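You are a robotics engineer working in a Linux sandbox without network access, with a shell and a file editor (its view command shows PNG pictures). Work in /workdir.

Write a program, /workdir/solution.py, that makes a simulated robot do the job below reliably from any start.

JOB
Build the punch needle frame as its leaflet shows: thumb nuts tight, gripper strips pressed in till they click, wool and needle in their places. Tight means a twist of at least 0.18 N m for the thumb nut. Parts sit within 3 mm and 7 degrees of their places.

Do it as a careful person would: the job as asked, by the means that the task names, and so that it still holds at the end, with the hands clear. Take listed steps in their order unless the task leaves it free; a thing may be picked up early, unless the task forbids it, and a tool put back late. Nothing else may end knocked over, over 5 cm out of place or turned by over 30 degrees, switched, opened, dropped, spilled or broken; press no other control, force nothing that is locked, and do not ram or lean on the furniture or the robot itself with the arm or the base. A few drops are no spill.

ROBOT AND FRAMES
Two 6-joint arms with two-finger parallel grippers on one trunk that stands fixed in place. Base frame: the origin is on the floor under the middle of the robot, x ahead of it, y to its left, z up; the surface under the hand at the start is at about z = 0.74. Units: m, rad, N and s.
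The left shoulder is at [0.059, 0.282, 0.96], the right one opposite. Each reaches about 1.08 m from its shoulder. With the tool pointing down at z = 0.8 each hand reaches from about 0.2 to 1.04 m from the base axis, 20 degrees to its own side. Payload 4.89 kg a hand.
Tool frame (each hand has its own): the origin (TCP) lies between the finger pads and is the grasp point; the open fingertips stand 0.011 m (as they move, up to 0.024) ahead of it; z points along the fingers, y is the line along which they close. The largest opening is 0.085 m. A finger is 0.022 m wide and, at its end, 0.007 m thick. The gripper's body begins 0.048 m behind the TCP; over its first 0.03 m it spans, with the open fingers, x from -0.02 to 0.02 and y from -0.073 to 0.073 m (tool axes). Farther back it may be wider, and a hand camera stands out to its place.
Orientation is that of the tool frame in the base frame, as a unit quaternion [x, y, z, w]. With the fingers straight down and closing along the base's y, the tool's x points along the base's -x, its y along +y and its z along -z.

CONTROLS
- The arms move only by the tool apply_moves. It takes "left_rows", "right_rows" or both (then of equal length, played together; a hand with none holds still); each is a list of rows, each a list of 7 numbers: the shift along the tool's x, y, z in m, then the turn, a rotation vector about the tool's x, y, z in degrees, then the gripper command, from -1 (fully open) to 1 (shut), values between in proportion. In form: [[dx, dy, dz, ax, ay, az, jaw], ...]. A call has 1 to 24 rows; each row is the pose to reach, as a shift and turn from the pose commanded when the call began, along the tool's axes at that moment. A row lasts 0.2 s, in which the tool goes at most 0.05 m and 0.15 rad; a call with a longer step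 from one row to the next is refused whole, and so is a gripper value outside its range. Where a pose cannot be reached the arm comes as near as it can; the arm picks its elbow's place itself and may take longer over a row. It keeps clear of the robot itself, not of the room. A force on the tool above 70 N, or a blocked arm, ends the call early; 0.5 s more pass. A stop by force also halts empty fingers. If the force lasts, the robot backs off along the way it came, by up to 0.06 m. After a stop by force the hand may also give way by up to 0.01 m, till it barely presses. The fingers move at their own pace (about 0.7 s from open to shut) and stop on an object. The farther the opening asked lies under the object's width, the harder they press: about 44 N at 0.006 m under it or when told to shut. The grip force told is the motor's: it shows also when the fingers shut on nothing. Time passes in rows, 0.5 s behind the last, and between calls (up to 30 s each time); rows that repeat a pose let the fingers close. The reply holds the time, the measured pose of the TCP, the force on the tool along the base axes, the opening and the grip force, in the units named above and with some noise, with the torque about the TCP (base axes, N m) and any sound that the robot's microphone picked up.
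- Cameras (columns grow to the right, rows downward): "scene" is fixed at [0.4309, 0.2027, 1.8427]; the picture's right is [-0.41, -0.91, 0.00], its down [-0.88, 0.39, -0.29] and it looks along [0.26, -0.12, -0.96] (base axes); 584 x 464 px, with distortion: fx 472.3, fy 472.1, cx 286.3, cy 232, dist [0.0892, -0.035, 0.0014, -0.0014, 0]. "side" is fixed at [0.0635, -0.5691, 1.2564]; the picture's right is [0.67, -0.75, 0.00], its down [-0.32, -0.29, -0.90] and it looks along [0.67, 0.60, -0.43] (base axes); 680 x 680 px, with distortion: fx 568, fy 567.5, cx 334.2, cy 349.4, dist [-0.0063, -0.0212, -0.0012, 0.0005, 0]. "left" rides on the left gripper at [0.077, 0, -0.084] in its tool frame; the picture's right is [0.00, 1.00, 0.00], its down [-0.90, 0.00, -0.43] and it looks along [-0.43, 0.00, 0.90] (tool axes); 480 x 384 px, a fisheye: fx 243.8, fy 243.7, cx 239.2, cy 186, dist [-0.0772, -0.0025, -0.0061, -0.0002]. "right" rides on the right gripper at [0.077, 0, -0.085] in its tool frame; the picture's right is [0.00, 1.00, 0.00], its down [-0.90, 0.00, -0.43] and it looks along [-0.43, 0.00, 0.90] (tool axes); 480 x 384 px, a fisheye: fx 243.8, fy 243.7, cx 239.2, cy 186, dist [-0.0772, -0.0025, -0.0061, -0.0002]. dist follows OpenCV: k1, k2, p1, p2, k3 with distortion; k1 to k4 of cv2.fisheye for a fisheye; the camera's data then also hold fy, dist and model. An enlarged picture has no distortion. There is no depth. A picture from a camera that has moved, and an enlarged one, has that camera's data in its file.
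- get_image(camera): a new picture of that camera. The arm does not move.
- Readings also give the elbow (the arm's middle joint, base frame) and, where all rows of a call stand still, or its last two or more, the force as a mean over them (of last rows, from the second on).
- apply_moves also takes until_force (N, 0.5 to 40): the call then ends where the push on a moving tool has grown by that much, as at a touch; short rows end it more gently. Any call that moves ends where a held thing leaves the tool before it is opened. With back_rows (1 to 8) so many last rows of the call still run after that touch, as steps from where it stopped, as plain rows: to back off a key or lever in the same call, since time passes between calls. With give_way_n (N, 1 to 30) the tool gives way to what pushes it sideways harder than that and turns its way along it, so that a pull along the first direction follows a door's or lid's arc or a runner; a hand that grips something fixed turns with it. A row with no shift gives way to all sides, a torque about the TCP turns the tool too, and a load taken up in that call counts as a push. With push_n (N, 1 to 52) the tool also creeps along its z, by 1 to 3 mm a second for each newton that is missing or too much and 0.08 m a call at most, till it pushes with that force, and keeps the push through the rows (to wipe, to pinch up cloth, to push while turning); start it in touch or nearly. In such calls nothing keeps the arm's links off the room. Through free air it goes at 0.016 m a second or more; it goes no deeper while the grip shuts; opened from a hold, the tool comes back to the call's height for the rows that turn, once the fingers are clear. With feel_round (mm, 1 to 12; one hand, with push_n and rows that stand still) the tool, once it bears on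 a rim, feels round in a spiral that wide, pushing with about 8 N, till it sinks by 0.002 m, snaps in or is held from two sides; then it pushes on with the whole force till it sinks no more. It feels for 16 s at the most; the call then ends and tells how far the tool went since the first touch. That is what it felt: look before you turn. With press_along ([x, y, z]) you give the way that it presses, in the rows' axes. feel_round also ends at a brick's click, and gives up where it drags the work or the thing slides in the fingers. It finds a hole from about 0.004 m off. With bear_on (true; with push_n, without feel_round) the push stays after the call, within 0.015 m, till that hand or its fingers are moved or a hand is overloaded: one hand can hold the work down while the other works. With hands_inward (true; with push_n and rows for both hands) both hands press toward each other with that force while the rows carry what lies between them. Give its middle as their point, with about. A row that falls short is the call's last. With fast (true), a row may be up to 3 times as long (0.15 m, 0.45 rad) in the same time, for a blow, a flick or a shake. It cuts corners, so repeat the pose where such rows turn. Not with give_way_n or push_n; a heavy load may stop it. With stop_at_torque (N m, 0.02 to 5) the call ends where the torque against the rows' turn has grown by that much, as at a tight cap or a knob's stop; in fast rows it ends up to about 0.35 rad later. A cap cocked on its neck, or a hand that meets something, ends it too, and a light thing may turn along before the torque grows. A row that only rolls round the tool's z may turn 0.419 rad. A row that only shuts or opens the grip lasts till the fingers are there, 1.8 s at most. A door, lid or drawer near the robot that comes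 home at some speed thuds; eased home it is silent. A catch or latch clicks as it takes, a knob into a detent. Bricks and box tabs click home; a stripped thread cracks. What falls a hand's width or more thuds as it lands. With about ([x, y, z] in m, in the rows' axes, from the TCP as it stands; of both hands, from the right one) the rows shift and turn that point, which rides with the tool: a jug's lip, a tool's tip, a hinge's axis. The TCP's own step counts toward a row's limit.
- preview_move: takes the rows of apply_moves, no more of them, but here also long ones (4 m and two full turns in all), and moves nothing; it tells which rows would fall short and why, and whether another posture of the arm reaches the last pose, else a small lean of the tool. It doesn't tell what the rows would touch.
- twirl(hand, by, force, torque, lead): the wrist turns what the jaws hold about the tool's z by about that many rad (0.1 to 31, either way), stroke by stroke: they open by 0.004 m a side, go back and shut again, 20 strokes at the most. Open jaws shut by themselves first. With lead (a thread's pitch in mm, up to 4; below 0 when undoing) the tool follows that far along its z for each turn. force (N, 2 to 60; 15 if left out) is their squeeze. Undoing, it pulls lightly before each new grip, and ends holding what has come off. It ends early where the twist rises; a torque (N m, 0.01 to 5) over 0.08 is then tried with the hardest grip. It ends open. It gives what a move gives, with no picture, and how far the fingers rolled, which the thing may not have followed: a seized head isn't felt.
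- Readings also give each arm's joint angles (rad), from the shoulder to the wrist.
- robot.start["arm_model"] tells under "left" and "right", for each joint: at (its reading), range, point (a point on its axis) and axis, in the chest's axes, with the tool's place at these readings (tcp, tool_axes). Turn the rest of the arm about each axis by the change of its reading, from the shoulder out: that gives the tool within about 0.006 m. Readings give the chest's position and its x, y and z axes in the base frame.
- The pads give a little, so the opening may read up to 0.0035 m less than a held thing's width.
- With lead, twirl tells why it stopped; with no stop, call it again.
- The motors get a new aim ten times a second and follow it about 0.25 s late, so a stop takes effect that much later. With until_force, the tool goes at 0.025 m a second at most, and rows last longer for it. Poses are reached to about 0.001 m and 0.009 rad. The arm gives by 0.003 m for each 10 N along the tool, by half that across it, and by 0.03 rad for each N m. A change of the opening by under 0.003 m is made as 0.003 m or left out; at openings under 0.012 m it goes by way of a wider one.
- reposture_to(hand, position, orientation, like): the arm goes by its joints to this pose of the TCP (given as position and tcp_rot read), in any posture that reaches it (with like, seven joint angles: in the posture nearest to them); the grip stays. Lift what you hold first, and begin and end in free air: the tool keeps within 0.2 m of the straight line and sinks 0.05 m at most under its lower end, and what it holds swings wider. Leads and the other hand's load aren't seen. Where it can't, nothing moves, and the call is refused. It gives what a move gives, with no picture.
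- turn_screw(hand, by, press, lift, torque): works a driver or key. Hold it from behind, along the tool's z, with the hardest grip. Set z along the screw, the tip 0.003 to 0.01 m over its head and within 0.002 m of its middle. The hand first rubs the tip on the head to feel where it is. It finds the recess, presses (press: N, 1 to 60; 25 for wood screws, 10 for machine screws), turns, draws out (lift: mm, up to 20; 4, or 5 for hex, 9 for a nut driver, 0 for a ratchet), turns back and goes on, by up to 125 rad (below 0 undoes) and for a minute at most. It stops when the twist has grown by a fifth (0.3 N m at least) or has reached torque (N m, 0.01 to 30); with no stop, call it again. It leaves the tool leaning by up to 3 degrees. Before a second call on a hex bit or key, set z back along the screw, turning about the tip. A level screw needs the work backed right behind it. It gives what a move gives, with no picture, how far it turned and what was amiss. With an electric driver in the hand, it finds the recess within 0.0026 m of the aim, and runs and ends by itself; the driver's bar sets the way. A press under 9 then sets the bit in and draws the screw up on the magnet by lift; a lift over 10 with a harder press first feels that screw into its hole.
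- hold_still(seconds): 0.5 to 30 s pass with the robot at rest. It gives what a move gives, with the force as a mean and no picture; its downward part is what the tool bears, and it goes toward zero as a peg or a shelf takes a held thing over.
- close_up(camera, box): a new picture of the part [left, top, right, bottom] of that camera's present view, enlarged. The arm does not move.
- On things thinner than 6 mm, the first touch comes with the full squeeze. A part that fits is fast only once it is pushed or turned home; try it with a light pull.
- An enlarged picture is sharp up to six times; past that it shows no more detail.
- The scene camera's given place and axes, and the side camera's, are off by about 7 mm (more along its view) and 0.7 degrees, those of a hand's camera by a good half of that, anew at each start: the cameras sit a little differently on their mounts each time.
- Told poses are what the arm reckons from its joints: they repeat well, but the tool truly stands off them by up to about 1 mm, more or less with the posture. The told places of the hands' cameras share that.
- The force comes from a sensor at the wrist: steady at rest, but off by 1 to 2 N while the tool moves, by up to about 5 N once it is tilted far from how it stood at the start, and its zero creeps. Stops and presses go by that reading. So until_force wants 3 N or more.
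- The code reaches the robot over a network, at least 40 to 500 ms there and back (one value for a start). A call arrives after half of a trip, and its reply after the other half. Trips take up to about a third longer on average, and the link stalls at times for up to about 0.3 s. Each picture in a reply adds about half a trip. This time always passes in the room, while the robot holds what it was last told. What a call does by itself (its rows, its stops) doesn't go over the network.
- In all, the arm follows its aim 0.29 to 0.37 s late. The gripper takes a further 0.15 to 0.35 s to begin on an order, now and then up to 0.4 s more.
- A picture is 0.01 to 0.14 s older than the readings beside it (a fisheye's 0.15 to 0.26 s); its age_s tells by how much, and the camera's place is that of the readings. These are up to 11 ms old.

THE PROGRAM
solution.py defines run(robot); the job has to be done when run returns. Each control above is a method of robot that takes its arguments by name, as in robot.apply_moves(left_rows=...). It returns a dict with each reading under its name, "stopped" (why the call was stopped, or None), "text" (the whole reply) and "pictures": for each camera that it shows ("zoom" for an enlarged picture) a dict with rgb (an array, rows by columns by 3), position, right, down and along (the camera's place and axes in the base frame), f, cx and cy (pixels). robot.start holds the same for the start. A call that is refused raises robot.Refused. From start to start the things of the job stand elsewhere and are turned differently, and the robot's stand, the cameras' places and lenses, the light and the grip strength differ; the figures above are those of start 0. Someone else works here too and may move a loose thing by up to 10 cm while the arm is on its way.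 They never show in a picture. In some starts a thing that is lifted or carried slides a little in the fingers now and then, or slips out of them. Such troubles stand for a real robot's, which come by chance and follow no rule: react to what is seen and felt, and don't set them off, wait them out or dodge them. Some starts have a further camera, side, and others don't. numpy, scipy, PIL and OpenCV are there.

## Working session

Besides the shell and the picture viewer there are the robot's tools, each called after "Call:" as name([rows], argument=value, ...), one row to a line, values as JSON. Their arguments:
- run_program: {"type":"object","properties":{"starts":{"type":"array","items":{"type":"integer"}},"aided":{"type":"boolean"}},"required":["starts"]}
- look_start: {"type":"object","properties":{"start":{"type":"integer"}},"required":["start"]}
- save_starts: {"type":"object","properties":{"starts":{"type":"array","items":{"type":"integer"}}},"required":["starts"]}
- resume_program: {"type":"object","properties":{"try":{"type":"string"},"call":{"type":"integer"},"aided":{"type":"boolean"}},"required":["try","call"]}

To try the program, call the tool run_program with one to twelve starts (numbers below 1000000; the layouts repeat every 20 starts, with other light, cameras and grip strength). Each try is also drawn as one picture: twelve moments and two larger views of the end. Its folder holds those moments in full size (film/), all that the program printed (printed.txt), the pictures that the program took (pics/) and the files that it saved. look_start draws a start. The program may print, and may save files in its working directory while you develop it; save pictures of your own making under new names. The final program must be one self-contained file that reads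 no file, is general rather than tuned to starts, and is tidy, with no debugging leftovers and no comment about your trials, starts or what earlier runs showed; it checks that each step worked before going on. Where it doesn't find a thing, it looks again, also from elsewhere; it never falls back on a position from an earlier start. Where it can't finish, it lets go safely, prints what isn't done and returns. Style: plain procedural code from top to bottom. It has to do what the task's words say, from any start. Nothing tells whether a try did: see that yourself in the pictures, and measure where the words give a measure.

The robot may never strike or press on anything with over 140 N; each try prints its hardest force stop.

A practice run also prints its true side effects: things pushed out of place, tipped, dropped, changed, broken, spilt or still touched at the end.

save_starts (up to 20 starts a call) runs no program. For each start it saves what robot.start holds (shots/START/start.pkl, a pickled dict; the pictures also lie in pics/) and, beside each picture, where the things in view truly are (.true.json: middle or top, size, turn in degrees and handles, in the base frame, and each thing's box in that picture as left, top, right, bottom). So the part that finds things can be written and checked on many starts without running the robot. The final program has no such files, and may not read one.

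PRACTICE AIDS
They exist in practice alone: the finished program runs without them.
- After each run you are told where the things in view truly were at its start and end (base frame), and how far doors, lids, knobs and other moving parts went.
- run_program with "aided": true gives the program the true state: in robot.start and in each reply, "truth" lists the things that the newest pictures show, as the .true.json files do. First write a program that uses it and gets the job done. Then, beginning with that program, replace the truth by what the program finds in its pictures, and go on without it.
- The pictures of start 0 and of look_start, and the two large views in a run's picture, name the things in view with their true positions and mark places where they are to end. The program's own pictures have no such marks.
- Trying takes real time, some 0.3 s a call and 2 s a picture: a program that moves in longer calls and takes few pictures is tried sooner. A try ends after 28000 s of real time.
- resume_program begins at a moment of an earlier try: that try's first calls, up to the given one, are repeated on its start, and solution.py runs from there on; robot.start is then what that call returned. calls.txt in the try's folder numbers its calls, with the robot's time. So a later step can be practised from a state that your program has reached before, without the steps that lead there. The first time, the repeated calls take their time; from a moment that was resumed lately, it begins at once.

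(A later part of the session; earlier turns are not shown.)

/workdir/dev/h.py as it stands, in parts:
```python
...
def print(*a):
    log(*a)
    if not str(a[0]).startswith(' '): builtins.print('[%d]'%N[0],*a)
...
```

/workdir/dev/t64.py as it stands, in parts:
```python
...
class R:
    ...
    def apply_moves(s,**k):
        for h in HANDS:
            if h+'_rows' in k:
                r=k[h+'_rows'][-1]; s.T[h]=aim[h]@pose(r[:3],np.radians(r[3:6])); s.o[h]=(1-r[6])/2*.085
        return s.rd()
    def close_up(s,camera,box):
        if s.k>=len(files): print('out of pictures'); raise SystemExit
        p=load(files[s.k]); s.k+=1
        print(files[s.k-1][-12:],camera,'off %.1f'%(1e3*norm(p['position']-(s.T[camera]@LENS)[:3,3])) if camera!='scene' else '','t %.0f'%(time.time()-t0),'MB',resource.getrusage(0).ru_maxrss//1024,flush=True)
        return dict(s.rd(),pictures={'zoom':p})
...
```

Call:
run_program(starts=[177,180,181,182,183,184,185,186,187,188,194,199], aided=false)

```text
start 177: the program ran to its end; ended at 2172 s after 984 calls; force stops 0; side effects: none; picture: runs/039_start177/film.png
truly, at the start (base frame, m): frame base middle [0.638, 0.158, 0.763], turned -89.0 degrees; frame leg middle [0.465, -0.249, 0.813], turned -89.0 degrees; frame leg middle [0.537, -0.248, 0.813], turned -89.0 degrees; frame leg middle [0.609, -0.246, 0.813], turned -89.0 degrees; frame leg middle [0.681, -0.245, 0.813], turned -89.0 degrees; long rail middle [0.59, 0.611, 0.756], turned -12.0 degrees; long rail middle [0.578, 0.555, 0.756], turned -12.0 degrees; short rail middle [0.486, 0.507, 0.756], turned 167.0 degrees; short rail middle [0.553, 0.442, 0.756], turned -12.0 degrees; wool spindle middle [0.671, -0.145, 0.791], turned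 -89.0 degrees; rug wool cake middle [0.455, 0.032, 0.767], turned -88.0 degrees; rug needle middle [0.672, -0.19, 0.809], turned -89.0 degrees; thumb nut middle [0.446, 0.287, 0.754], turned -88.0 degrees; thumb nut middle [0.448, 0.229, 0.754], turned -88.0 degrees; thumb nut middle [0.45, 0.171, 0.754], turned -88.0 degrees; thumb nut middle [0.452, 0.113, 0.754], turned -88.0 degrees
truly, at the end (base frame, m): frame base middle [0.637, 0.158, 0.763], turned -89.0 degrees; frame leg middle [0.554, 0.073, 0.809], turned -91.0 degrees; frame leg middle [0.549, 0.303, 0.809], turned 0.0 degrees; frame leg middle [0.724, 0.077, 0.809], turned -91.0 degrees; frame leg middle [0.719, 0.307, 0.809], turned -91.0 degrees; long rail middle [0.552, 0.188, 0.849], turned -89.0 degrees; long rail middle [0.722, 0.193, 0.849], turned -88.0 degrees; short rail middle [0.634, 0.305, 0.849], turned -179.0 degrees; short rail middle [0.64, 0.076, 0.849], turned 2.0 degrees; wool spindle middle [0.7, 0.025, 0.787], turned -59.0 degrees; rug wool cake middle [0.7, 0.026, 0.785], turned -146.0 degrees; rug needle middle [0.581, 0.022, 0.809], turned -96.0 degrees; thumb nut middle [0.719, 0.307, 0.867], turned -104.0 degrees; thumb nut middle [0.549, 0.303, 0.867], turned -95.0 degrees; thumb nut middle [0.554, 0.073, 0.867], turned -141.0 degrees; thumb nut middle [0.724, 0.077, 0.867], turned -106.0 degrees
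Setback: the leg has slipped out.
Setback: the nut does not sit in its place.
Setback: the long strip has slipped out.
The frame is built.

start 180: the program ran to its end; ended at 2088 s after 906 calls; force stops 0; side effects: none; picture: runs/039_start180/film.png
truly, at the start (base frame, m): frame base middle [0.799, 0.06, 0.763], turned -88.0 degrees; frame leg middle [0.61, -0.349, 0.813], turned -90.0 degrees; frame leg middle [0.682, -0.349, 0.813], turned -90.0 degrees; frame leg middle [0.754, -0.348, 0.813], turned -90.0 degrees; frame leg middle [0.826, -0.348, 0.813], turned -90.0 degrees; long rail middle [0.754, 0.491, 0.756], turned -11.0 degrees; long rail middle [0.743, 0.434, 0.756], turned -11.0 degrees; short rail middle [0.721, 0.389, 0.756], turned 166.0 degrees; short rail middle [0.721, 0.321, 0.756], turned -11.0 degrees; wool spindle middle [0.818, -0.248, 0.791], turned -90.0 degrees; rug wool cake middle [0.609, -0.042, 0.767], turned -59.0 degrees; rug needle middle [0.818, -0.293, 0.809], turned -90.0 degrees; thumb nut middle [0.623, 0.197, 0.754], turned -94.0 degrees; thumb nut middle [0.561, 0.1, 0.748], turned 41.0 degrees; thumb nut middle [0.638, 0.106, 0.754], turned 159.0 degrees; thumb nut middle [0.612, 0.024, 0.754], turned -94.0 degrees
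truly, at the end (base frame, m): frame base middle [0.799, 0.062, 0.763], turned -88.0 degrees; frame leg middle [0.717, -0.025, 0.809], turned -90.0 degrees; frame leg middle [0.708, 0.205, 0.809], turned -90.0 degrees; frame leg middle [0.887, -0.018, 0.809], turned -89.0 degrees; frame leg middle [0.878, 0.212, 0.809], turned 1.0 degrees; long rail middle [0.712, 0.09, 0.849], turned -87.0 degrees; long rail middle [0.883, 0.097, 0.849], turned -88.0 degrees; short rail middle [0.792, 0.209, 0.849], turned -177.0 degrees; short rail middle [0.802, -0.021, 0.849], turned 2.0 degrees; wool spindle middle [0.864, -0.07, 0.787], turned -147.0 degrees; rug wool cake middle [0.864, -0.069, 0.785], turned -177.0 degrees; rug needle middle [0.745, -0.076, 0.809], turned -118.0 degrees; thumb nut middle [0.878, 0.212, 0.867], turned -110.0 degrees; thumb nut middle [0.717, -0.025, 0.867], turned -2.0 degrees; thumb nut middle [0.708, 0.205, 0.867], turned 149.0 degrees; thumb nut middle [0.887, -0.018, 0.867], turned -110.0 degrees
Setback: the long rail has slipped out.
Setback: the fingers missed the short strip.
Setback: the fingers missed the short strip.
The frame is built.

start 181: the program ran to its end; ended at 1907 s after 854 calls; force stops 0; side effects: none; picture: runs/039_start181/film.png
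truly, at the start (base frame, m): frame base middle [0.757, 0.162, 0.763], turned -91.0 degrees; frame leg middle [0.595, -0.271, 0.813], turned -83.0 degrees; frame leg middle [0.667, -0.262, 0.813], turned -83.0 degrees; frame leg middle [0.738, -0.253, 0.813], turned -83.0 degrees; frame leg middle [0.81, -0.245, 0.813], turned -83.0 degrees; long rail middle [0.721, 0.601, 0.756], turned -10.0 degrees; long rail middle [0.711, 0.544, 0.756], turned -10.0 degrees; short rail middle [0.701, 0.487, 0.756], turned -10.0 degrees; short rail middle [0.691, 0.43, 0.756], turned -10.0 degrees; wool spindle middle [0.79, -0.146, 0.791], turned -83.0 degrees; rug wool cake middle [0.543, 0.056, 0.767], turned -98.0 degrees; rug needle middle [0.795, -0.191, 0.809], turned -83.0 degrees; thumb nut middle [0.565, 0.325, 0.754], turned 10.0 degrees; thumb nut middle [0.564, 0.262, 0.754], turned -10.0 degrees; thumb nut middle [0.587, 0.21, 0.754], turned 118.0 degrees; thumb nut middle [0.555, 0.136, 0.754], turned -98.0 degrees
truly, at the end (base frame, m): frame base middle [0.757, 0.162, 0.763], turned -91.0 degrees; frame leg middle [0.671, 0.08, 0.809], turned -93.0 degrees; frame leg middle [0.674, 0.309, 0.809], turned -2.0 degrees; frame leg middle [0.841, 0.078, 0.809], turned -93.0 degrees; frame leg middle [0.843, 0.308, 0.809], turned -3.0 degrees; long rail middle [0.672, 0.195, 0.849], turned -90.0 degrees; long rail middle [0.843, 0.193, 0.849], turned -91.0 degrees; short rail middle [0.759, 0.309, 0.849], turned -1.0 degrees; short rail middle [0.756, 0.078, 0.849], turned -1.0 degrees; wool spindle middle [0.815, 0.026, 0.787], turned -121.0 degrees; rug wool cake middle [0.815, 0.027, 0.785], turned -159.0 degrees; rug needle middle [0.695, 0.027, 0.809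], turned -120.0 degrees; thumb nut middle [0.674, 0.309, 0.867], turned -6.0 degrees; thumb nut middle [0.671, 0.08, 0.867], turned -59.0 degrees; thumb nut middle [0.843, 0.308, 0.867], turned 99.0 degrees; thumb nut middle [0.841, 0.078, 0.867], turned -87.0 degrees
Setback: the fingers missed the short strip.
The frame is built.

start 182: the program ran to its end; ended at 2004 s after 860 calls; force stops 0; side effects: none; picture: runs/039_start182/film.png
truly, at the start (base frame, m): frame base middle [0.749, 0.208, 0.763], turned -93.0 degrees; frame leg middle [0.574, -0.195, 0.813], turned -90.0 degrees; frame leg middle [0.646, -0.195, 0.813], turned -90.0 degrees; frame leg middle [0.718, -0.195, 0.813], turned -90.0 degrees; frame leg middle [0.79, -0.195, 0.813], turned -90.0 degrees; long rail middle [0.708, 0.662, 0.756], turned -12.0 degrees; long rail middle [0.696, 0.605, 0.756], turned -12.0 degrees; short rail middle [0.684, 0.548, 0.756], turned -12.0 degrees; short rail middle [0.697, 0.484, 0.756], turned -15.0 degrees; wool spindle middle [0.782, -0.095, 0.791], turned -90.0 degrees; rug wool cake middle [0.551, 0.092, 0.767], turned -87.0 degrees; rug needle middle [0.782, -0.14, 0.809], turned -90.0 degrees; thumb nut middle [0.548, 0.345, 0.754], turned 141.0 degrees; thumb nut middle [0.539, 0.288, 0.754], turned -87.0 degrees; thumb nut middle [0.534, 0.245, 0.754], turned -166.0 degrees; thumb nut middle [0.546, 0.172, 0.754], turned -87.0 degrees
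truly, at the end (base frame, m): frame base middle [0.75, 0.209, 0.763], turned -93.0 degrees; frame leg middle [0.66, 0.13, 0.809], turned -95.0 degrees; frame leg middle [0.673, 0.36, 0.809], turned -95.0 degrees; frame leg middle [0.83, 0.121, 0.809], turned -95.0 degrees; frame leg middle [0.843, 0.351, 0.809], turned -5.0 degrees; long rail middle [0.666, 0.245, 0.849], turned -93.0 degrees; long rail middle [0.837, 0.236, 0.849], turned -93.0 degrees; short rail middle [0.758, 0.355, 0.849], turned -3.0 degrees; short rail middle [0.745, 0.126, 0.849], turned -3.0 degrees; wool spindle middle [0.802, 0.07, 0.787], turned -33.0 degrees; rug wool cake middle [0.802, 0.069, 0.785], turned -150.0 degrees; rug needle middle [0.682, 0.077, 0.809], turned -3.0 degrees; thumb nut middle [0.843, 0.351, 0.867], turned 120.0 degrees; thumb nut middle [0.673, 0.36, 0.867], turned -136.0 degrees; thumb nut middle [0.66, 0.13, 0.867], turned 175.0 degrees; thumb nut middle [0.83, 0.121, 0.867], turned -107.0 degrees
The frame is built.

start 183: the program ran to its end; ended at 2066 s after 861 calls; force stops 0; side effects: none; picture: runs/039_start183/film.png
truly, at the start (base frame, m): frame base middle [0.664, 0.203, 0.763], turned -90.0 degrees; frame leg middle [0.495, -0.211, 0.813], turned -87.0 degrees; frame leg middle [0.567, -0.208, 0.813], turned -87.0 degrees; frame leg middle [0.638, -0.205, 0.813], turned -87.0 degrees; frame leg middle [0.71, -0.202, 0.813], turned -87.0 degrees; long rail middle [0.623, 0.611, 0.756], turned 1.0 degrees; long rail middle [0.624, 0.553, 0.756], turned 1.0 degrees; short rail middle [0.625, 0.495, 0.756], turned 1.0 degrees; short rail middle [0.657, 0.441, 0.756], turned 0.0 degrees; wool spindle middle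 [0.698, -0.102, 0.791], turned -87.0 degrees; rug wool cake middle [0.466, 0.085, 0.767], turned -92.0 degrees; rug needle middle [0.7, -0.147, 0.809], turned -87.0 degrees; thumb nut middle [0.472, 0.34, 0.754], turned -92.0 degrees; thumb nut middle [0.471, 0.282, 0.754], turned -92.0 degrees; thumb nut middle [0.489, 0.234, 0.754], turned -135.0 degrees; thumb nut middle [0.484, 0.155, 0.754], turned 98.0 degrees
truly, at the end (base frame, m): frame base middle [0.664, 0.203, 0.763], turned -90.0 degrees; frame leg middle [0.578, 0.121, 0.809], turned -92.0 degrees; frame leg middle [0.58, 0.351, 0.809], turned -92.0 degrees; frame leg middle [0.748, 0.12, 0.809], turned -92.0 degrees; frame leg middle [0.75, 0.35, 0.809], turned -2.0 degrees; long rail middle [0.579, 0.236, 0.849], turned -90.0 degrees; long rail middle [0.749, 0.236, 0.849], turned -90.0 degrees; short rail middle [0.665, 0.351, 0.849], turned 0.0 degrees; short rail middle [0.663, 0.121, 0.849], turned 0.0 degrees; wool spindle middle [0.723, 0.069, 0.787], turned -59.0 degrees; rug wool cake middle [0.724, 0.07, 0.785], turned -152.0 degrees; rug needle middle [0.603, 0.069, 0.809], turned -97.0 degrees; thumb nut middle [0.75, 0.35, 0.867], turned -109.0 degrees; thumb nut middle [0.58, 0.351, 0.867], turned -107.0 degrees; thumb nut middle [0.578, 0.121, 0.867], turned 178.0 degrees; thumb nut middle [0.748, 0.12, 0.867], turned 75.0 degrees
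The frame is built.

start 184: the program ran to its end; ended at 1901 s after 832 calls; force stops 0; side effects: none; picture: runs/039_start184/film.png
truly, at the start (base frame, m): frame base middle [0.698, 0.014, 0.763], turned -91.0 degrees; frame leg middle [0.528, -0.396, 0.813], turned -90.0 degrees; frame leg middle [0.6, -0.396, 0.813], turned -90.0 degrees; frame leg middle [0.672, -0.395, 0.813], turned -90.0 degrees; frame leg middle [0.744, -0.395, 0.813], turned -90.0 degrees; long rail middle [0.648, 0.433, 0.756], turned 5.0 degrees; long rail middle [0.653, 0.375, 0.756], turned 5.0 degrees; short rail middle [0.658, 0.318, 0.756], turned 5.0 degrees; short rail middle [0.663, 0.26, 0.756], turned 5.0 degrees; wool spindle middle [0.735, -0.295, 0.791], turned -90.0 degrees; rug wool cake middle [0.511, -0.098, 0.767], turned -91.0 degrees; rug needle middle [0.735, -0.34, 0.809], turned -90.0 degrees; thumb nut middle [0.457, 0.107, 0.748], turned 43.0 degrees; thumb nut middle [0.515, 0.099, 0.754], turned -91.0 degrees; thumb nut middle [0.513, 0.041, 0.754], turned -91.0 degrees; thumb nut middle [0.512, -0.017, 0.754], turned -91.0 degrees
truly, at the end (base frame, m): frame base middle [0.698, 0.014, 0.763], turned -91.0 degrees; frame leg middle [0.612, -0.068, 0.809], turned -93.0 degrees; frame leg middle [0.615, 0.162, 0.809], turned -93.0 degrees; frame leg middle [0.782, -0.071, 0.809], turned -92.0 degrees; frame leg middle [0.786, 0.16, 0.809], turned -3.0 degrees; long rail middle [0.614, 0.048, 0.849], turned -91.0 degrees; long rail middle [0.784, 0.044, 0.849], turned -91.0 degrees; short rail middle [0.701, 0.162, 0.849], turned -1.0 degrees; short rail middle [0.697, -0.069, 0.849], turned -2.0 degrees; wool spindle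 middle [0.755, -0.122, 0.787], turned -31.0 degrees; rug wool cake middle [0.756, -0.122, 0.785], turned -152.0 degrees; rug needle middle [0.636, -0.12, 0.809], turned -121.0 degrees; thumb nut middle [0.612, -0.068, 0.867], turned -9.0 degrees; thumb nut middle [0.786, 0.16, 0.867], turned -76.0 degrees; thumb nut middle [0.615, 0.162, 0.867], turned -112.0 degrees; thumb nut middle [0.782, -0.071, 0.867], turned -108.0 degrees
The frame is built.

start 185: the program ran to its end; ended at 2099 s after 858 calls; force stops 0; side effects: none; picture: runs/039_start185/film.png
truly, at the start (base frame, m): frame base middle [0.631, 0.108, 0.763], turned -90.0 degrees; frame leg middle [0.47, -0.325, 0.813], turned -83.0 degrees; frame leg middle [0.541, -0.316, 0.813], turned -83.0 degrees; frame leg middle [0.613, -0.307, 0.813], turned -83.0 degrees; frame leg middle [0.684, -0.299, 0.813], turned -83.0 degrees; long rail middle [0.572, 0.541, 0.756], turned 7.0 degrees; long rail middle [0.579, 0.483, 0.756], turned 7.0 degrees; short rail middle [0.585, 0.426, 0.756], turned 7.0 degrees; short rail middle [0.592, 0.368, 0.756], turned 7.0 degrees; wool spindle middle [0.664, -0.2, 0.791], turned -83.0 degrees; rug wool cake middle [0.46, -0.01, 0.767], turned -90.0 degrees; rug needle middle [0.669, -0.245, 0.809], turned -83.0 degrees; thumb nut middle [0.46, 0.245, 0.754], turned -90.0 degrees; thumb nut middle [0.476, 0.119, 0.754], turned -135.0 degrees; thumb nut middle [0.402, 0.06, 0.748], turned -170.0 degrees; thumb nut middle [0.466, 0.182, 0.754], turned -162.0 degrees
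truly, at the end (base frame, m): frame base middle [0.631, 0.108, 0.763], turned -90.0 degrees; frame leg middle [0.546, 0.024, 0.809], turned -92.0 degrees; frame leg middle [0.545, 0.254, 0.809], turned -2.0 degrees; frame leg middle [0.717, 0.025, 0.809], turned -90.0 degrees; frame leg middle [0.715, 0.256, 0.809], turned -1.0 degrees; long rail middle [0.545, 0.139, 0.849], turned -90.0 degrees; long rail middle [0.716, 0.141, 0.849], turned -90.0 degrees; short rail middle [0.631, 0.256, 0.849], turned 0.0 degrees; short rail middle [0.631, 0.025, 0.849], turned 0.0 degrees; wool spindle middle [0.691, -0.026, 0.787], turned -59.0 degrees; rug wool cake middle [0.691, -0.027, 0.785], turned -149.0 degrees; rug needle middle [0.572, -0.028, 0.809], turned -120.0 degrees; thumb nut middle [0.715, 0.256, 0.867], turned -107.0 degrees; thumb nut middle [0.717, 0.025, 0.867], turned -172.0 degrees; thumb nut middle [0.546, 0.024, 0.867], turned 139.0 degrees; thumb nut middle [0.545, 0.254, 0.867], turned 177.0 degrees
The frame is built.

start 186: the program ran to its end; ended at 2167 s after 1048 calls; force stops 0; side effects: none; picture: runs/039_start186/film.png
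truly, at the start (base frame, m): frame base middle [0.769, 0.161, 0.763], turned -89.0 degrees; frame leg middle [0.559, -0.255, 0.813], turned -86.0 degrees; frame leg middle [0.631, -0.25, 0.813], turned -86.0 degrees; frame leg middle [0.703, -0.246, 0.813], turned -86.0 degrees; frame leg middle [0.775, -0.241, 0.813], turned -86.0 degrees; long rail middle [0.66, 0.607, 0.756], turned 5.0 degrees; long rail middle [0.664, 0.549, 0.756], turned 5.0 degrees; short rail middle [0.669, 0.492, 0.756], turned 5.0 degrees; short rail middle [0.674, 0.434, 0.756], turned 5.0 degrees; wool spindle middle [0.761, -0.142, 0.791], turned -86.0 degrees; rug wool cake middle [0.577, 0.047, 0.767], turned -82.0 degrees; rug needle middle [0.763, -0.187, 0.809], turned -86.0 degrees; thumb nut middle [0.564, 0.289, 0.754], turned 91.0 degrees; thumb nut middle [0.551, 0.243, 0.754], turned -82.0 degrees; thumb nut middle [0.578, 0.2, 0.754], turned 47.0 degrees; thumb nut middle [0.549, 0.107, 0.754], turned 33.0 degrees
truly, at the end (base frame, m): frame base middle [0.768, 0.162, 0.763], turned -89.0 degrees; frame leg middle [0.684, 0.078, 0.809], turned -90.0 degrees; frame leg middle [0.681, 0.308, 0.809], turned -90.0 degrees; frame leg middle [0.854, 0.08, 0.809], turned -91.0 degrees; frame leg middle [0.851, 0.31, 0.809], turned -1.0 degrees; long rail middle [0.682, 0.192, 0.849], turned -89.0 degrees; long rail middle [0.853, 0.196, 0.849], turned -89.0 degrees; short rail middle [0.766, 0.309, 0.849], turned 1.0 degrees; short rail middle [0.769, 0.079, 0.849], turned 1.0 degrees; wool spindle middle [0.83, 0.028, 0.787], turned -63.0 degrees; rug wool cake middle [0.829, 0.028, 0.785], turned -142.0 degrees; rug needle middle [0.71, 0.026, 0.809], turned -119.0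 degrees; thumb nut middle [0.851, 0.31, 0.867], turned 71.0 degrees; thumb nut middle [0.681, 0.308, 0.867], turned -101.0 degrees; thumb nut middle [0.854, 0.08, 0.867], turned 1.0 degrees; thumb nut middle [0.684, 0.078, 0.867], turned -10.0 degrees
Setback: the short strip does not click in.
The frame is built.

start 187: the program ran to its end; ended at 2624 s after 1188 calls; force stops 0; side effects: none; picture: runs/039_start187/film.png
truly, at the start (base frame, m): frame base middle [0.629, 0.114, 0.763], turned -91.0 degrees; frame leg middle [0.501, -0.291, 0.813], turned -91.0 degrees; frame leg middle [0.573, -0.292, 0.813], turned -91.0 degrees; frame leg middle [0.645, -0.293, 0.813], turned -91.0 degrees; frame leg middle [0.717, -0.294, 0.813], turned -91.0 degrees; long rail middle [0.592, 0.565, 0.756], turned 5.0 degrees; long rail middle [0.597, 0.507, 0.756], turned 5.0 degrees; short rail middle [0.602, 0.449, 0.756], turned 5.0 degrees; short rail middle [0.608, 0.392, 0.756], turned 5.0 degrees; wool spindle middle [0.71, -0.193, 0.791], turned -91.0 degrees; rug wool cake middle [0.46, -0.01, 0.767], turned -90.0 degrees; rug needle middle [0.71, -0.238, 0.809], turned -91.0 degrees; thumb nut middle [0.473, 0.235, 0.754], turned 166.0 degrees; thumb nut middle [0.47, 0.179, 0.754], turned 17.0 degrees; thumb nut middle [0.46, 0.129, 0.754], turned -90.0 degrees; thumb nut middle [0.461, 0.054, 0.754], turned -145.0 degrees
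truly, at the end (base frame, m): frame base middle [0.628, 0.114, 0.763], turned -91.0 degrees; frame leg middle [0.542, 0.032, 0.809], turned -93.0 degrees; frame leg middle [0.545, 0.262, 0.809], turned -3.0 degrees; frame leg middle [0.712, 0.03, 0.809], turned -93.0 degrees; frame leg middle [0.715, 0.259, 0.809], turned -3.0 degrees; long rail middle [0.543, 0.147, 0.849], turned -91.0 degrees; long rail middle [0.713, 0.145, 0.849], turned -91.0 degrees; short rail middle [0.629, 0.261, 0.849], turned -1.0 degrees; short rail middle [0.627, 0.031, 0.849], turned 0.0 degrees; wool spindle middle [0.686, -0.022, 0.787], turned -60.0 degrees; rug wool cake middle [0.686, -0.021, 0.785], turned -150.0 degrees; rug needle middle [0.566, -0.021, 0.809], turned -30.0 degrees; thumb nut middle [0.715, 0.259, 0.867], turned 145.0 degrees; thumb nut middle [0.545, 0.262, 0.867], turned -1.0 degrees; thumb nut middle [0.542, 0.032, 0.867], turned -103.0 degrees; thumb nut middle [0.712, 0.03, 0.867], turned -165.0 degrees
Setback: the short rail has slipped out.
Setback: the short rail has slipped out.
Setback: the fingers met something on their way to the nut.
Setback: the fingers missed the short strip.
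The frame is built.

start 188: the program ran to its end; ended at 2351 s after 886 calls; force stops 0; side effects: none; picture: runs/039_start188/film.png
truly, at the start (base frame, m): frame base middle [0.79, 0.011, 0.763], turned -87.0 degrees; frame leg middle [0.661, -0.412, 0.813], turned -87.0 degrees; frame leg middle [0.733, -0.408, 0.813], turned -87.0 degrees; frame leg middle [0.805, -0.405, 0.813], turned -87.0 degrees; frame leg middle [0.876, -0.402, 0.813], turned -87.0 degrees; long rail middle [0.711, 0.461, 0.756], turned 23.0 degrees; long rail middle [0.734, 0.408, 0.756], turned 23.0 degrees; short rail middle [0.756, 0.354, 0.756], turned 23.0 degrees; short rail middle [0.779, 0.301, 0.756], turned 23.0 degrees; wool spindle middle [0.864, -0.302, 0.791], turned -87.0 degrees; rug wool cake middle [0.602, -0.127, 0.767], turned -175.0 degrees; rug needle middle [0.866, -0.347, 0.809], turned -87.0 degrees; thumb nut middle [0.593, 0.04, 0.754], turned 75.0 degrees; thumb nut middle [0.61, 0.087, 0.754], turned -90.0 degrees; thumb nut middle [0.554, 0.106, 0.748], turned -20.0 degrees; thumb nut middle [0.61, -0.029, 0.754], turned -90.0 degrees
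truly, at the end (base frame, m): frame base middle [0.789, 0.011, 0.763], turned -87.0 degrees; frame leg middle [0.707, -0.076, 0.809], turned -90.0 degrees; frame leg middle [0.697, 0.154, 0.809], turned -90.0 degrees; frame leg middle [0.878, -0.068, 0.809], turned -89.0 degrees; frame leg middle [0.867, 0.161, 0.809], turned 0.0 degrees; long rail middle [0.702, 0.038, 0.849], turned -87.0 degrees; long rail middle [0.872, 0.047, 0.849], turned -87.0 degrees; short rail middle [0.782, 0.158, 0.849], turned 3.0 degrees; short rail middle [0.793, -0.072, 0.849], turned 3.0 degrees; wool spindle middle [0.855, -0.121, 0.787], turned -28.0 degrees; rug wool cake middle [0.854, -0.119, 0.785], turned 73.0 degrees; rug needle middle [0.735, -0.127, 0.809], turned -117.0 degrees; thumb nut middle [0.707, -0.076, 0.867], turned 26.0 degrees; thumb nut middle [0.867, 0.161, 0.867], turned -66.0 degrees; thumb nut middle [0.697, 0.154, 0.867], turned -37.0 degrees; thumb nut middle [0.878, -0.068, 0.867], turned -137.0 degrees
Setback: the long rail has slipped out.
The frame is built.

start 194: the program ran to its end; ended at 2259 s after 893 calls; force stops 0; side effects: none; picture: runs/039_start194/film.png
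truly, at the start (base frame, m): frame base middle [0.856, 0.161, 0.763], turned -91.0 degrees; frame leg middle [0.674, -0.284, 0.813], turned -80.0 degrees; frame leg middle [0.745, -0.272, 0.813], turned -80.0 degrees; frame leg middle [0.816, -0.259, 0.813], turned -80.0 degrees; frame leg middle [0.886, -0.247, 0.813], turned -80.0 degrees; long rail middle [0.746, 0.59, 0.756], turned 1.0 degrees; long rail middle [0.747, 0.532, 0.756], turned 1.0 degrees; short rail middle [0.748, 0.474, 0.756], turned 1.0 degrees; short rail middle [0.749, 0.416, 0.756], turned 1.0 degrees; wool spindle middle [0.862, -0.15, 0.791], turned -80.0 degrees; rug wool cake middle [0.665, 0.038, 0.767], turned -92.0 degrees; rug needle middle [0.869, -0.194, 0.809], turned -80.0 degrees; thumb nut middle [0.618, 0.295, 0.748], turned 72.0 degrees; thumb nut middle [0.673, 0.235, 0.754], turned -92.0 degrees; thumb nut middle [0.671, 0.177, 0.754], turned -92.0 degrees; thumb nut middle [0.669, 0.119, 0.754], turned -92.0 degrees
truly, at the end (base frame, m): frame base middle [0.855, 0.162, 0.763], turned -91.0 degrees; frame leg middle [0.77, 0.08, 0.809], turned -92.0 degrees; frame leg middle [0.771, 0.309, 0.809], turned -2.0 degrees; frame leg middle [0.939, 0.078, 0.809], turned -3.0 degrees; frame leg middle [0.941, 0.308, 0.809], turned -2.0 degrees; long rail middle [0.77, 0.194, 0.849], turned -90.0 degrees; long rail middle [0.941, 0.192, 0.849], turned -91.0 degrees; short rail middle [0.856, 0.308, 0.849], turned -1.0 degrees; short rail middle [0.855, 0.078, 0.849], turned 0.0 degrees; wool spindle middle [0.914, 0.026, 0.787], turned 1.0 degrees; rug wool cake middle [0.914, 0.025, 0.785], turned -62.0 degrees; rug needle middle [0.794, 0.027, 0.809], turned -121.0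 degrees; thumb nut middle [0.771, 0.309, 0.867], turned 54.0 degrees; thumb nut middle [0.941, 0.308, 0.867], turned -108.0 degrees; thumb nut middle [0.77, 0.08, 0.867], turned -111.0 degrees; thumb nut middle [0.939, 0.078, 0.867], turned -111.0 degrees
The frame is built.

start 199: the program ran to its end; ended at 3376 s after 1426 calls; force stops 0; side effects: none; picture: runs/039_start199/film.png
truly, at the start (base frame, m): frame base middle [0.804, 0.163, 0.763], turned -89.0 degrees; frame leg middle [0.635, -0.238, 0.813], turned -93.0 degrees; frame leg middle [0.707, -0.242, 0.813], turned -93.0 degrees; frame leg middle [0.779, -0.245, 0.813], turned -93.0 degrees; frame leg middle [0.851, -0.249, 0.813], turned -93.0 degrees; long rail middle [0.779, 0.597, 0.756], turned -2.0 degrees; long rail middle [0.777, 0.539, 0.756], turned -2.0 degrees; short rail middle [0.775, 0.481, 0.756], turned -2.0 degrees; short rail middle [0.774, 0.423, 0.756], turned -2.0 degrees; wool spindle middle [0.848, -0.149, 0.791], turned -93.0 degrees; rug wool cake middle [0.59, 0.046, 0.767], turned 41.0 degrees; rug needle middle [0.845, -0.193, 0.809], turned -93.0 degrees; thumb nut middle [0.56, 0.246, 0.748], turned -25.0 degrees; thumb nut middle [0.616, 0.246, 0.754], turned -95.0 degrees; thumb nut middle [0.62, 0.202, 0.754], turned 96.0 degrees; thumb nut middle [0.601, 0.305, 0.754], turned 70.0 degrees
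truly, at the end (base frame, m): frame base middle [0.803, 0.163, 0.763], turned -89.0 degrees; frame leg middle [0.719, 0.079, 0.809], turned -91.0 degrees; frame leg middle [0.716, 0.309, 0.809], turned -91.0 degrees; frame leg middle [0.889, 0.081, 0.809], turned -90.0 degrees; frame leg middle [0.886, 0.311, 0.809], turned 178.0 degrees; long rail middle [0.718, 0.194, 0.849], turned -89.0 degrees; long rail middle [0.888, 0.197, 0.849], turned -89.0 degrees; short rail middle [0.801, 0.311, 0.849], turned 1.0 degrees; short rail middle [0.804, 0.08, 0.849], turned 1.0 degrees; wool spindle middle [0.865, 0.029, 0.787], turned -29.0 degrees; rug wool cake middle [0.865, 0.031, 0.785], turned -18.0 degrees; rug needle middle [0.745, 0.027, 0.809], turned -116.0 degrees; thumb nut middle [0.719, 0.079, 0.867], turned -71.0 degrees; thumb nut middle [0.886, 0.311, 0.867], turned -56.0 degrees; thumb nut middle [0.889, 0.081, 0.867], turned 78.0 degrees; thumb nut middle [0.716, 0.309, 0.867], turned 49.0 degrees
Setback: the right hand did not get through: it fell short.
Setback: the fingers missed the short strip.
Setback: the fingers missed the short strip.
Setback: the fingers missed the short strip.
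Setback: the fingers missed the short strip.
Setback: the fingers missed the short strip.
Setback: the fingers missed the short strip.
Setback: the fingers missed the short strip.
Setback: the fingers missed the short strip.
Setback: the fingers missed the short strip.
Setback: the fingers missed the short strip.
Setback: the fingers missed the short strip.
Not mounted: short strip.
```

```bash
cd /workdir; md5sum solution.py final_b.py; ls runs/039_start199; ls runs/039_start199/pics | wc -l; ls runs/039_start199/pics | tail -30; tail -60 runs/039_start199/calls.txt | cut -c1-220
```

```text
38ed031a0c68a6cc21635cd64252be31  solution.py
38ed031a0c68a6cc21635cd64252be31  final_b.py
calls.txt
film
film.png
pics
printed.txt
solution.py
670
922_zoom.json
922_zoom.png
929_zoom.json
929_zoom.png
931_zoom.json
931_zoom.png
946_zoom.json
946_zoom.png
950_zoom.json
950_zoom.png
954_zoom.json
954_zoom.png
956_zoom.json
956_zoom.png
962_zoom.json
962_zoom.png
966_zoom.json
966_zoom.png
968_zoom.json
968_zoom.png
971_zoom.json
971_zoom.png
978_zoom.json
978_zoom.png
980_zoom.json
980_zoom.png
993_zoom.json
993_zoom.png
997_zoom.json
997_zoom.png
1367 3239.9 s apply_moves
1368 3245.1 s apply_moves
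1369 3247.7 s apply_moves
1370 3249.2 s apply_moves
1371 3250.3 s apply_moves
1372 3251.5 s apply_moves
1373 3253.6 s apply_moves
1374 3253.7 s close_up
1375 3255.6 s apply_moves
1376 3257.3 s apply_moves
1377 3259.1 s apply_moves
1378 3259.2 s close_up
1379 3260.9 s apply_moves
1380 3261.0 s close_up
1381 3269.5 s apply_moves
1382 3270.7 s apply_moves
1383 3270.8 s close_up
1384 3272.2 s apply_moves
1385 3273.4 s apply_moves
1386 3274.5 s apply_moves
1387 3277.3 s apply_moves
1388 3279.4 s apply_moves
1389 3282.4 s apply_moves
1390 3282.5 s close_up
1391 3286.5 s apply_moves
1392 3286.6 s close_up
1393 3287.9 s apply_moves
1394 3293.1 s apply_moves
1395 3295.0 s apply_moves
1396 3296.1 s apply_moves
1397 3299.3 s apply_moves
1398 3301.6 s apply_moves
1399 3303.4 s apply_moves
1400 3305.3 s apply_moves
1401 3310.6 s apply_moves
1402 3313.3 s apply_moves
1403 3318.5 s apply_moves
1404 3320.4 s apply_moves
1405 3320.5 s close_up
1406 3325.2 s apply_moves
1407 3330.4 s apply_moves
1408 3331.8 s apply_moves
1409 3331.9 s close_up
1410 3339.2 s apply_moves
1411 3340.8 s apply_moves
1412 3344.1 s apply_moves
1413 3344.2 s close_up
1414 3349.1 s apply_moves
1415 3349.2 s close_up
1416 3354.4 s apply_moves
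1417 3359.6 s apply_moves
1418 3362.2 s apply_moves
1419 3363.7 s apply_moves
1420 3364.8 s apply_moves
1421 3366.0 s apply_moves
1422 3368.3 s apply_moves
1423 3368.4 s close_up
1424 3370.0 s apply_moves
1425 3371.8 s apply_moves
1426 3376.1 s apply_moves
```

View /workdir/runs/039_start199/film.png

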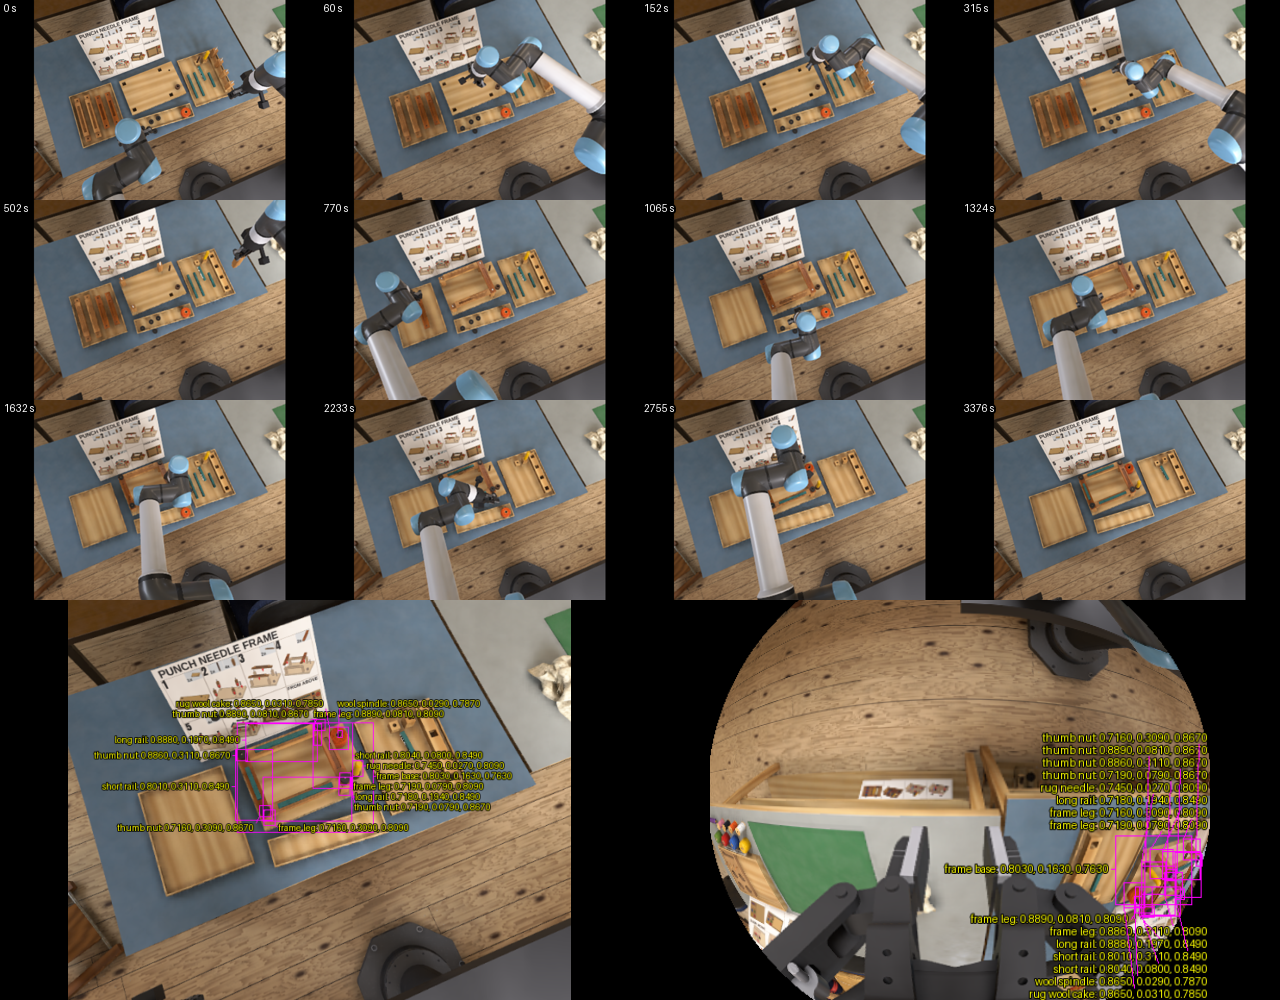

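```bash
cd /workdir; cat > dev/pm.py <<'EOF'
import sys,glob,cv2,numpy as np
run=glob.glob('/workdir/runs/%s*'%sys.argv[1])[0]; a,b=int(sys.argv[2]),int(sys.argv[3]); size=int(sys.argv[4]) if len(sys.argv)>4 else 320
fs=sorted((int(f.split('/')[-1].split('_')[0]),f) for f in glob.glob(run+'/pics/*.png')); ims=[]
for n,f in fs:
    if a<=n<=b:
        im=cv2.resize(cv2.imread(f),(size,size),interpolation=cv2.INTER_AREA); cv2.putText(im,str(n),(4,18),0,.6,(0,255,255),2); ims.append(im)
c=1440//size
while len(ims)%c: ims.append(0*ims[0])
cv2.imwrite('/tmp/s.png',np.vstack([np.hstack(ims[i:i+c]) for i in range(0,len(ims),c)])); print(len(ims))
EOF
python3 dev/pm.py 039_start199 1330 1426 288; ls runs/039_start199/pics | grep png | sed 's/_.*//' | sort -n | tail -40 | tr '\n' ' '
```

```text
20
1301 1303 1306 1313 1315 1329 1333 1337 1339 1347 1351 1353 1356 1361 1364 1378 1382 1386 1388 1395 1399 1401 1404 1410 1412 1426 1430 1435 1437 1445 1449 1451 1454 1461 1463 1476 1480 1484 1486 1494 
```

View /tmp/s.png

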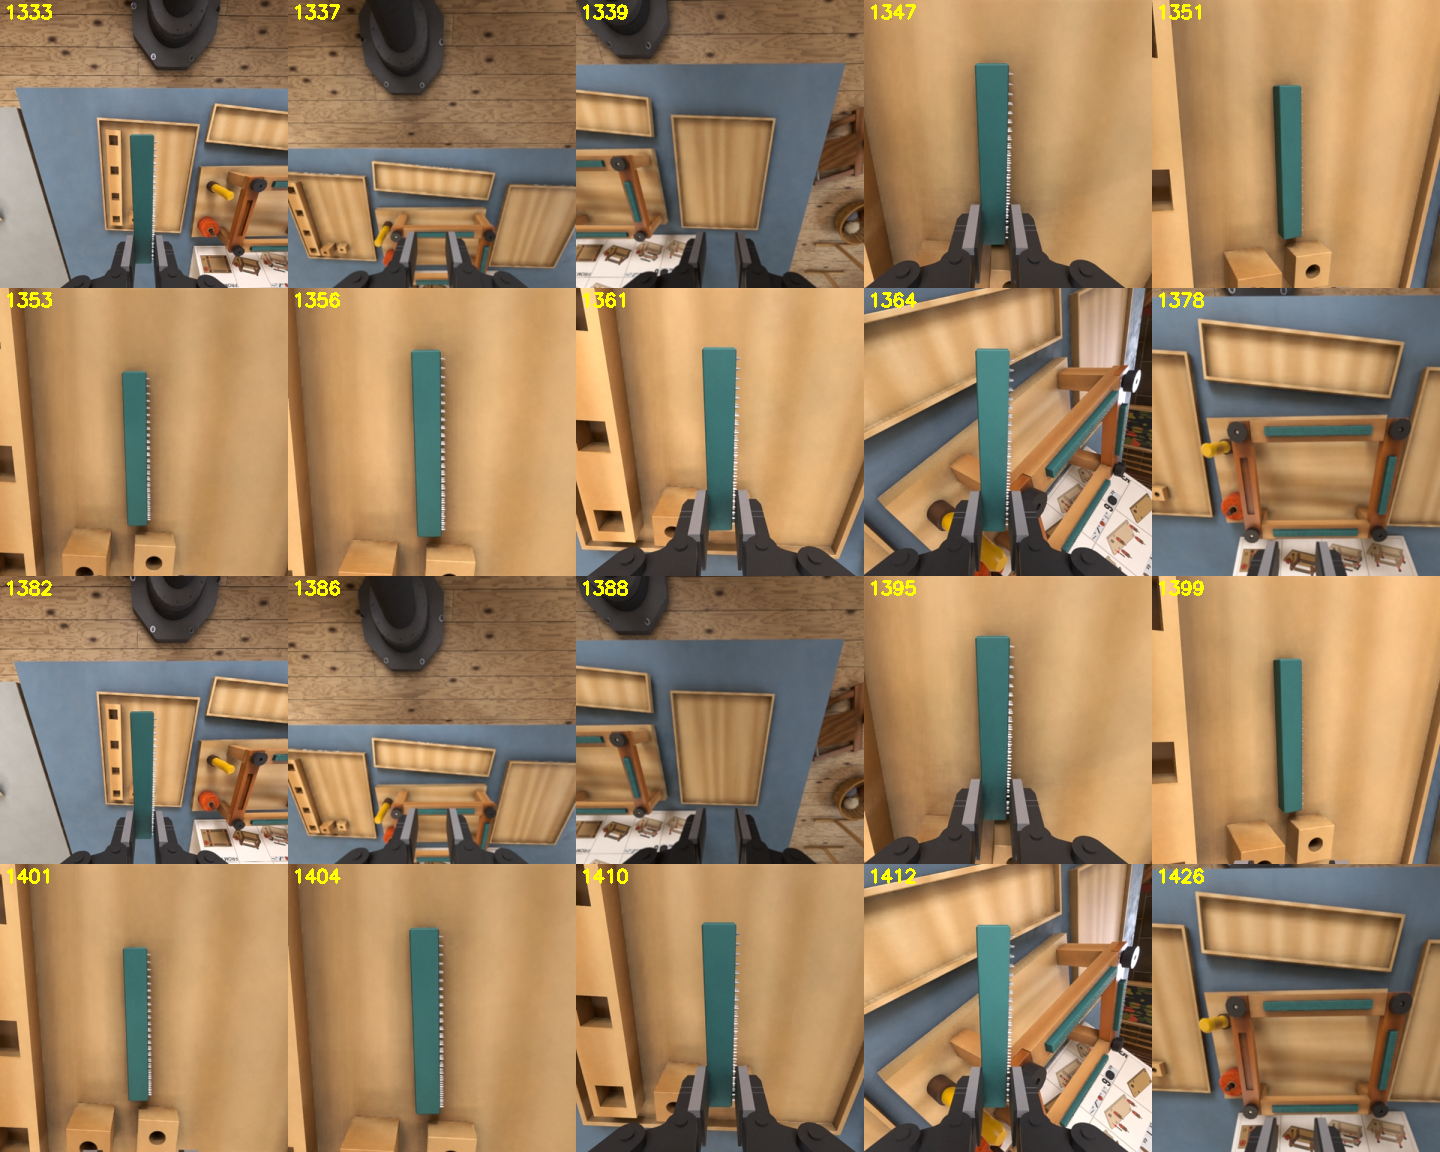

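```bash
cd /workdir; cat > solution.py <<'EOF'
import numpy as np
def show(tag,r):
    print(tag,{k:np.round(r[k],4).tolist() for k in r if k.endswith(('position','tcp_rot','opening','grip_force','contact_force')) and k[:4] in('left','righ')},r.get('stopped'))
def run(robot):
    show('start',robot.start)
    for c in ('left','right'): robot.close_up(camera=c,box=[120,140,360,380])
    for w in (0.005,0.005,0.005,0.009):
        r=robot.apply_moves(left_rows=[[0,0,0,0,0,0,1-2*w/0.085]]*2); show('jaw %g'%w,r); print(r['text'][-300:])
    for c in ('left','right'): robot.close_up(camera=c,box=[120,140,360,380])
EOF
```

```text
(no output)
```

Call:
resume_program(try="039_start199", call=1397)

```text
start 199: the program ran to its end; ended at 3306 s after 8 calls; force stops 0; side effects: frame strip2 is still touched; picture: runs/040_start199/film.png
truly, at the start (base frame, m): frame base middle [0.804, 0.163, 0.763], turned -89.0 degrees; frame leg middle [0.635, -0.238, 0.813], turned -93.0 degrees; frame leg middle [0.707, -0.242, 0.813], turned -93.0 degrees; frame leg middle [0.779, -0.245, 0.813], turned -93.0 degrees; frame leg middle [0.851, -0.249, 0.813], turned -93.0 degrees; long rail middle [0.779, 0.597, 0.756], turned -2.0 degrees; long rail middle [0.777, 0.539, 0.756], turned -2.0 degrees; short rail middle [0.775, 0.481, 0.756], turned -2.0 degrees; short rail middle [0.774, 0.423, 0.756], turned -2.0 degrees; wool spindle middle [0.848, -0.149, 0.791], turned -93.0 degrees; rug wool cake middle [0.59, 0.046, 0.767], turned 41.0 degrees; rug needle middle [0.845, -0.193, 0.809], turned -93.0 degrees; thumb nut middle [0.56, 0.246, 0.748], turned -25.0 degrees; thumb nut middle [0.616, 0.246, 0.754], turned -95.0 degrees; thumb nut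 middle [0.62, 0.202, 0.754], turned 96.0 degrees; thumb nut middle [0.601, 0.305, 0.754], turned 70.0 degrees
truly, at the end (base frame, m): frame base middle [0.803, 0.163, 0.763], turned -89.0 degrees; frame leg middle [0.719, 0.079, 0.809], turned -91.0 degrees; frame leg middle [0.716, 0.309, 0.809], turned -91.0 degrees; frame leg middle [0.889, 0.081, 0.809], turned -90.0 degrees; frame leg middle [0.886, 0.311, 0.809], turned 178.0 degrees; long rail middle [0.718, 0.194, 0.849], turned -89.0 degrees; long rail middle [0.888, 0.197, 0.849], turned -89.0 degrees; short rail middle [0.801, 0.311, 0.849], turned 1.0 degrees; short rail middle [0.804, 0.08, 0.849], turned 1.0 degrees; wool spindle middle [0.865, 0.029, 0.787], turned -29.0 degrees; rug wool cake middle [0.865, 0.031, 0.785], turned -18.0 degrees; rug needle middle [0.745, 0.027, 0.809], turned -116.0 degrees; thumb nut middle [0.719, 0.079, 0.867], turned -71.0 degrees; thumb nut middle [0.886, 0.311, 0.867], turned -56.0 degrees; thumb nut middle [0.889, 0.081, 0.867], turned 78.0 degrees; thumb nut middle [0.716, 0.309, 0.867], turned 49.0 degrees
 -0.5, -0.8], 'right_opening': 0.0161, 'right_grip_force': 42.0} stopped in row 2 (left hand): the held thing left the tool; the commanded pose is now the measured one
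ow: [0.2919, -0.349, 1.3091]
left joints allow a turn about the tool's z of: [5.76, -0.349]
chest position: [0.0001, -0.0001, 0.9601]
chest axes: [[1.0, 0.0, 0.0], [0.0, 1.0, 0.0], [0.0, 0.0, 1.0]]
stopped in row 2 (left hand): the held thing left the tool; the commanded pose is now the measured one
jaw 0.005 {'left_position': [0.6279, 0.0753, 0.9051], 'left_tcp_rot': [0.905, -0.183, -0.085, 0.375], 'left_contact_force': [1.9, 1.0, 2.3], 'left_opening': 0.006, 'left_grip_force': 0.0, 'right_position': [0.6578, 0.0236, 0.8975], 'right_tcp_rot': [0.178, 0.907, 0.375, 0.071], 'right_contact_force': [0.4, -0.3, -0.5], 'right_opening': 0.0161, 'right_grip_force': 41.9} None
61
right_grip_force: 41.9
right_joint angles: [0.267, 0.607, 0.0, 1.801, 2.951, 0.972, 0.824]
right_elbow: [0.2919, -0.349, 1.3091]
left joints allow a turn about the tool's z of: [5.76, -0.349]
chest position: [0.0001, -0.0001, 0.9601]
chest axes: [[1.0, 0.0, 0.0], [0.0, 1.0, 0.0], [0.0, 0.0, 1.0]]
jaw 0.005 {'left_position': [0.6279, 0.0753, 0.9052], 'left_tcp_rot': [0.905, -0.183, -0.085, 0.375], 'left_contact_force': [2.4, 1.2, 2.3], 'left_opening': 0.006, 'left_grip_force': 0.0, 'right_position': [0.6578, 0.0236, 0.8975], 'right_tcp_rot': [0.178, 0.907, 0.375, 0.071], 'right_contact_force': [0.5, -0.4, -0.3], 'right_opening': 0.0161, 'right_grip_force': 41.8} None
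61
right_grip_force: 41.8
right_joint angles: [0.267, 0.607, 0.0, 1.801, 2.951, 0.972, 0.824]
right_elbow: [0.2919, -0.349, 1.3091]
left joints allow a turn about the tool's z of: [5.76, -0.349]
chest position: [0.0001, -0.0001, 0.9601]
chest axes: [[1.0, 0.0, 0.0], [0.0, 1.0, 0.0], [0.0, 0.0, 1.0]]
jaw 0.009 {'left_position': [0.6279, 0.0753, 0.9051], 'left_tcp_rot': [0.905, -0.183, -0.085, 0.375], 'left_contact_force': [1.9, 1.0, 1.6], 'left_opening': 0.01, 'left_grip_force': 0.1, 'right_position': [0.6578, 0.0236, 0.8977], 'right_tcp_rot': [0.178, 0.907, 0.376, 0.071], 'right_contact_force': [0.5, 0.0, 0.5], 'right_opening': 0.0161, 'right_grip_force': 42.2} None
61
right_grip_force: 42.2
right_joint angles: [0.265, 0.607, 0.0, 1.801, 2.951, 0.972, 0.826]
right_elbow: [0.2919, -0.349, 1.3091]
left joints allow a turn about the tool's z of: [5.76, -0.349]
chest position: [0.0001, -0.0001, 0.9601]
chest axes: [[1.0, 0.0, 0.0], [0.0, 1.0, 0.0], [0.0, 0.0, 1.0]]
```

```bash
cd /workdir; cp final_b.py solution.py; head -c 1500 runs/040_start199/printed.txt; ls runs/040_start199/pics; python3 dev/pm.py 040_start199 0 2000 360
```

```text
start {'left_position': [0.6284, 0.0754, 0.9034], 'left_tcp_rot': [0.905, -0.18, -0.086, 0.375], 'left_contact_force': [1.9, 1.1, 1.6], 'left_opening': 0.0236, 'left_grip_force': 0.0, 'right_position': [0.6581, 0.024, 0.8984], 'right_tcp_rot': [0.181, 0.906, 0.376, 0.068], 'right_contact_force': [0.5, 1.3, 0.2], 'right_opening': 0.0161, 'right_grip_force': 41.5} None
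jaw 0.005 {'left_position': [0.6279, 0.0753, 0.9054], 'left_tcp_rot': [0.905, -0.184, -0.085, 0.375], 'left_contact_force': [2.3, 1.3, 2.7], 'left_opening': 0.006, 'left_grip_force': 0.1, 'right_position': [0.6578, 0.0237, 0.8975], 'right_tcp_rot': [0.178, 0.907, 0.375, 0.072], 'right_contact_force': [0.7, -0.5, -0.8], 'right_opening': 0.0161, 'right_grip_force': 42.0} stopped in row 2 (left hand): the held thing left the tool; the commanded pose is now the measured one
ow: [0.2919, -0.349, 1.3091]
left joints allow a turn about the tool's z of: [5.76, -0.349]
chest position: [0.0001, -0.0001, 0.9601]
chest axes: [[1.0, 0.0, 0.0], [0.0, 1.0, 0.0], [0.0, 0.0, 1.0]]
stopped in row 2 (left hand): the held thing left the tool; the commanded pose is now the measured one
jaw 0.005 {'left_position': [0.6279, 0.0753, 0.9051], 'left_tcp_rot': [0.905, -0.183, -0.085, 0.375], 'left_contact_force': [1.9, 1.0, 2.3], 'left_opening': 0.006, 'left_grip_force': 0.0, 'right_position': [0.6578, 0.0236, 0.8975], 'right_tcp_rot': [0.178, 0.907, 0.375, 0.071], 'right_contact_force': [0.4, -0.3, -0.5], 'right_opening': 0.0161, 'right_g1470_zoom.json
1470_zoom.png
1471_zoom.json
1471_zoom.png
1476_zoom.json
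1476_zoom.png
1477_zoom.json
1477_zoom.png
4
```

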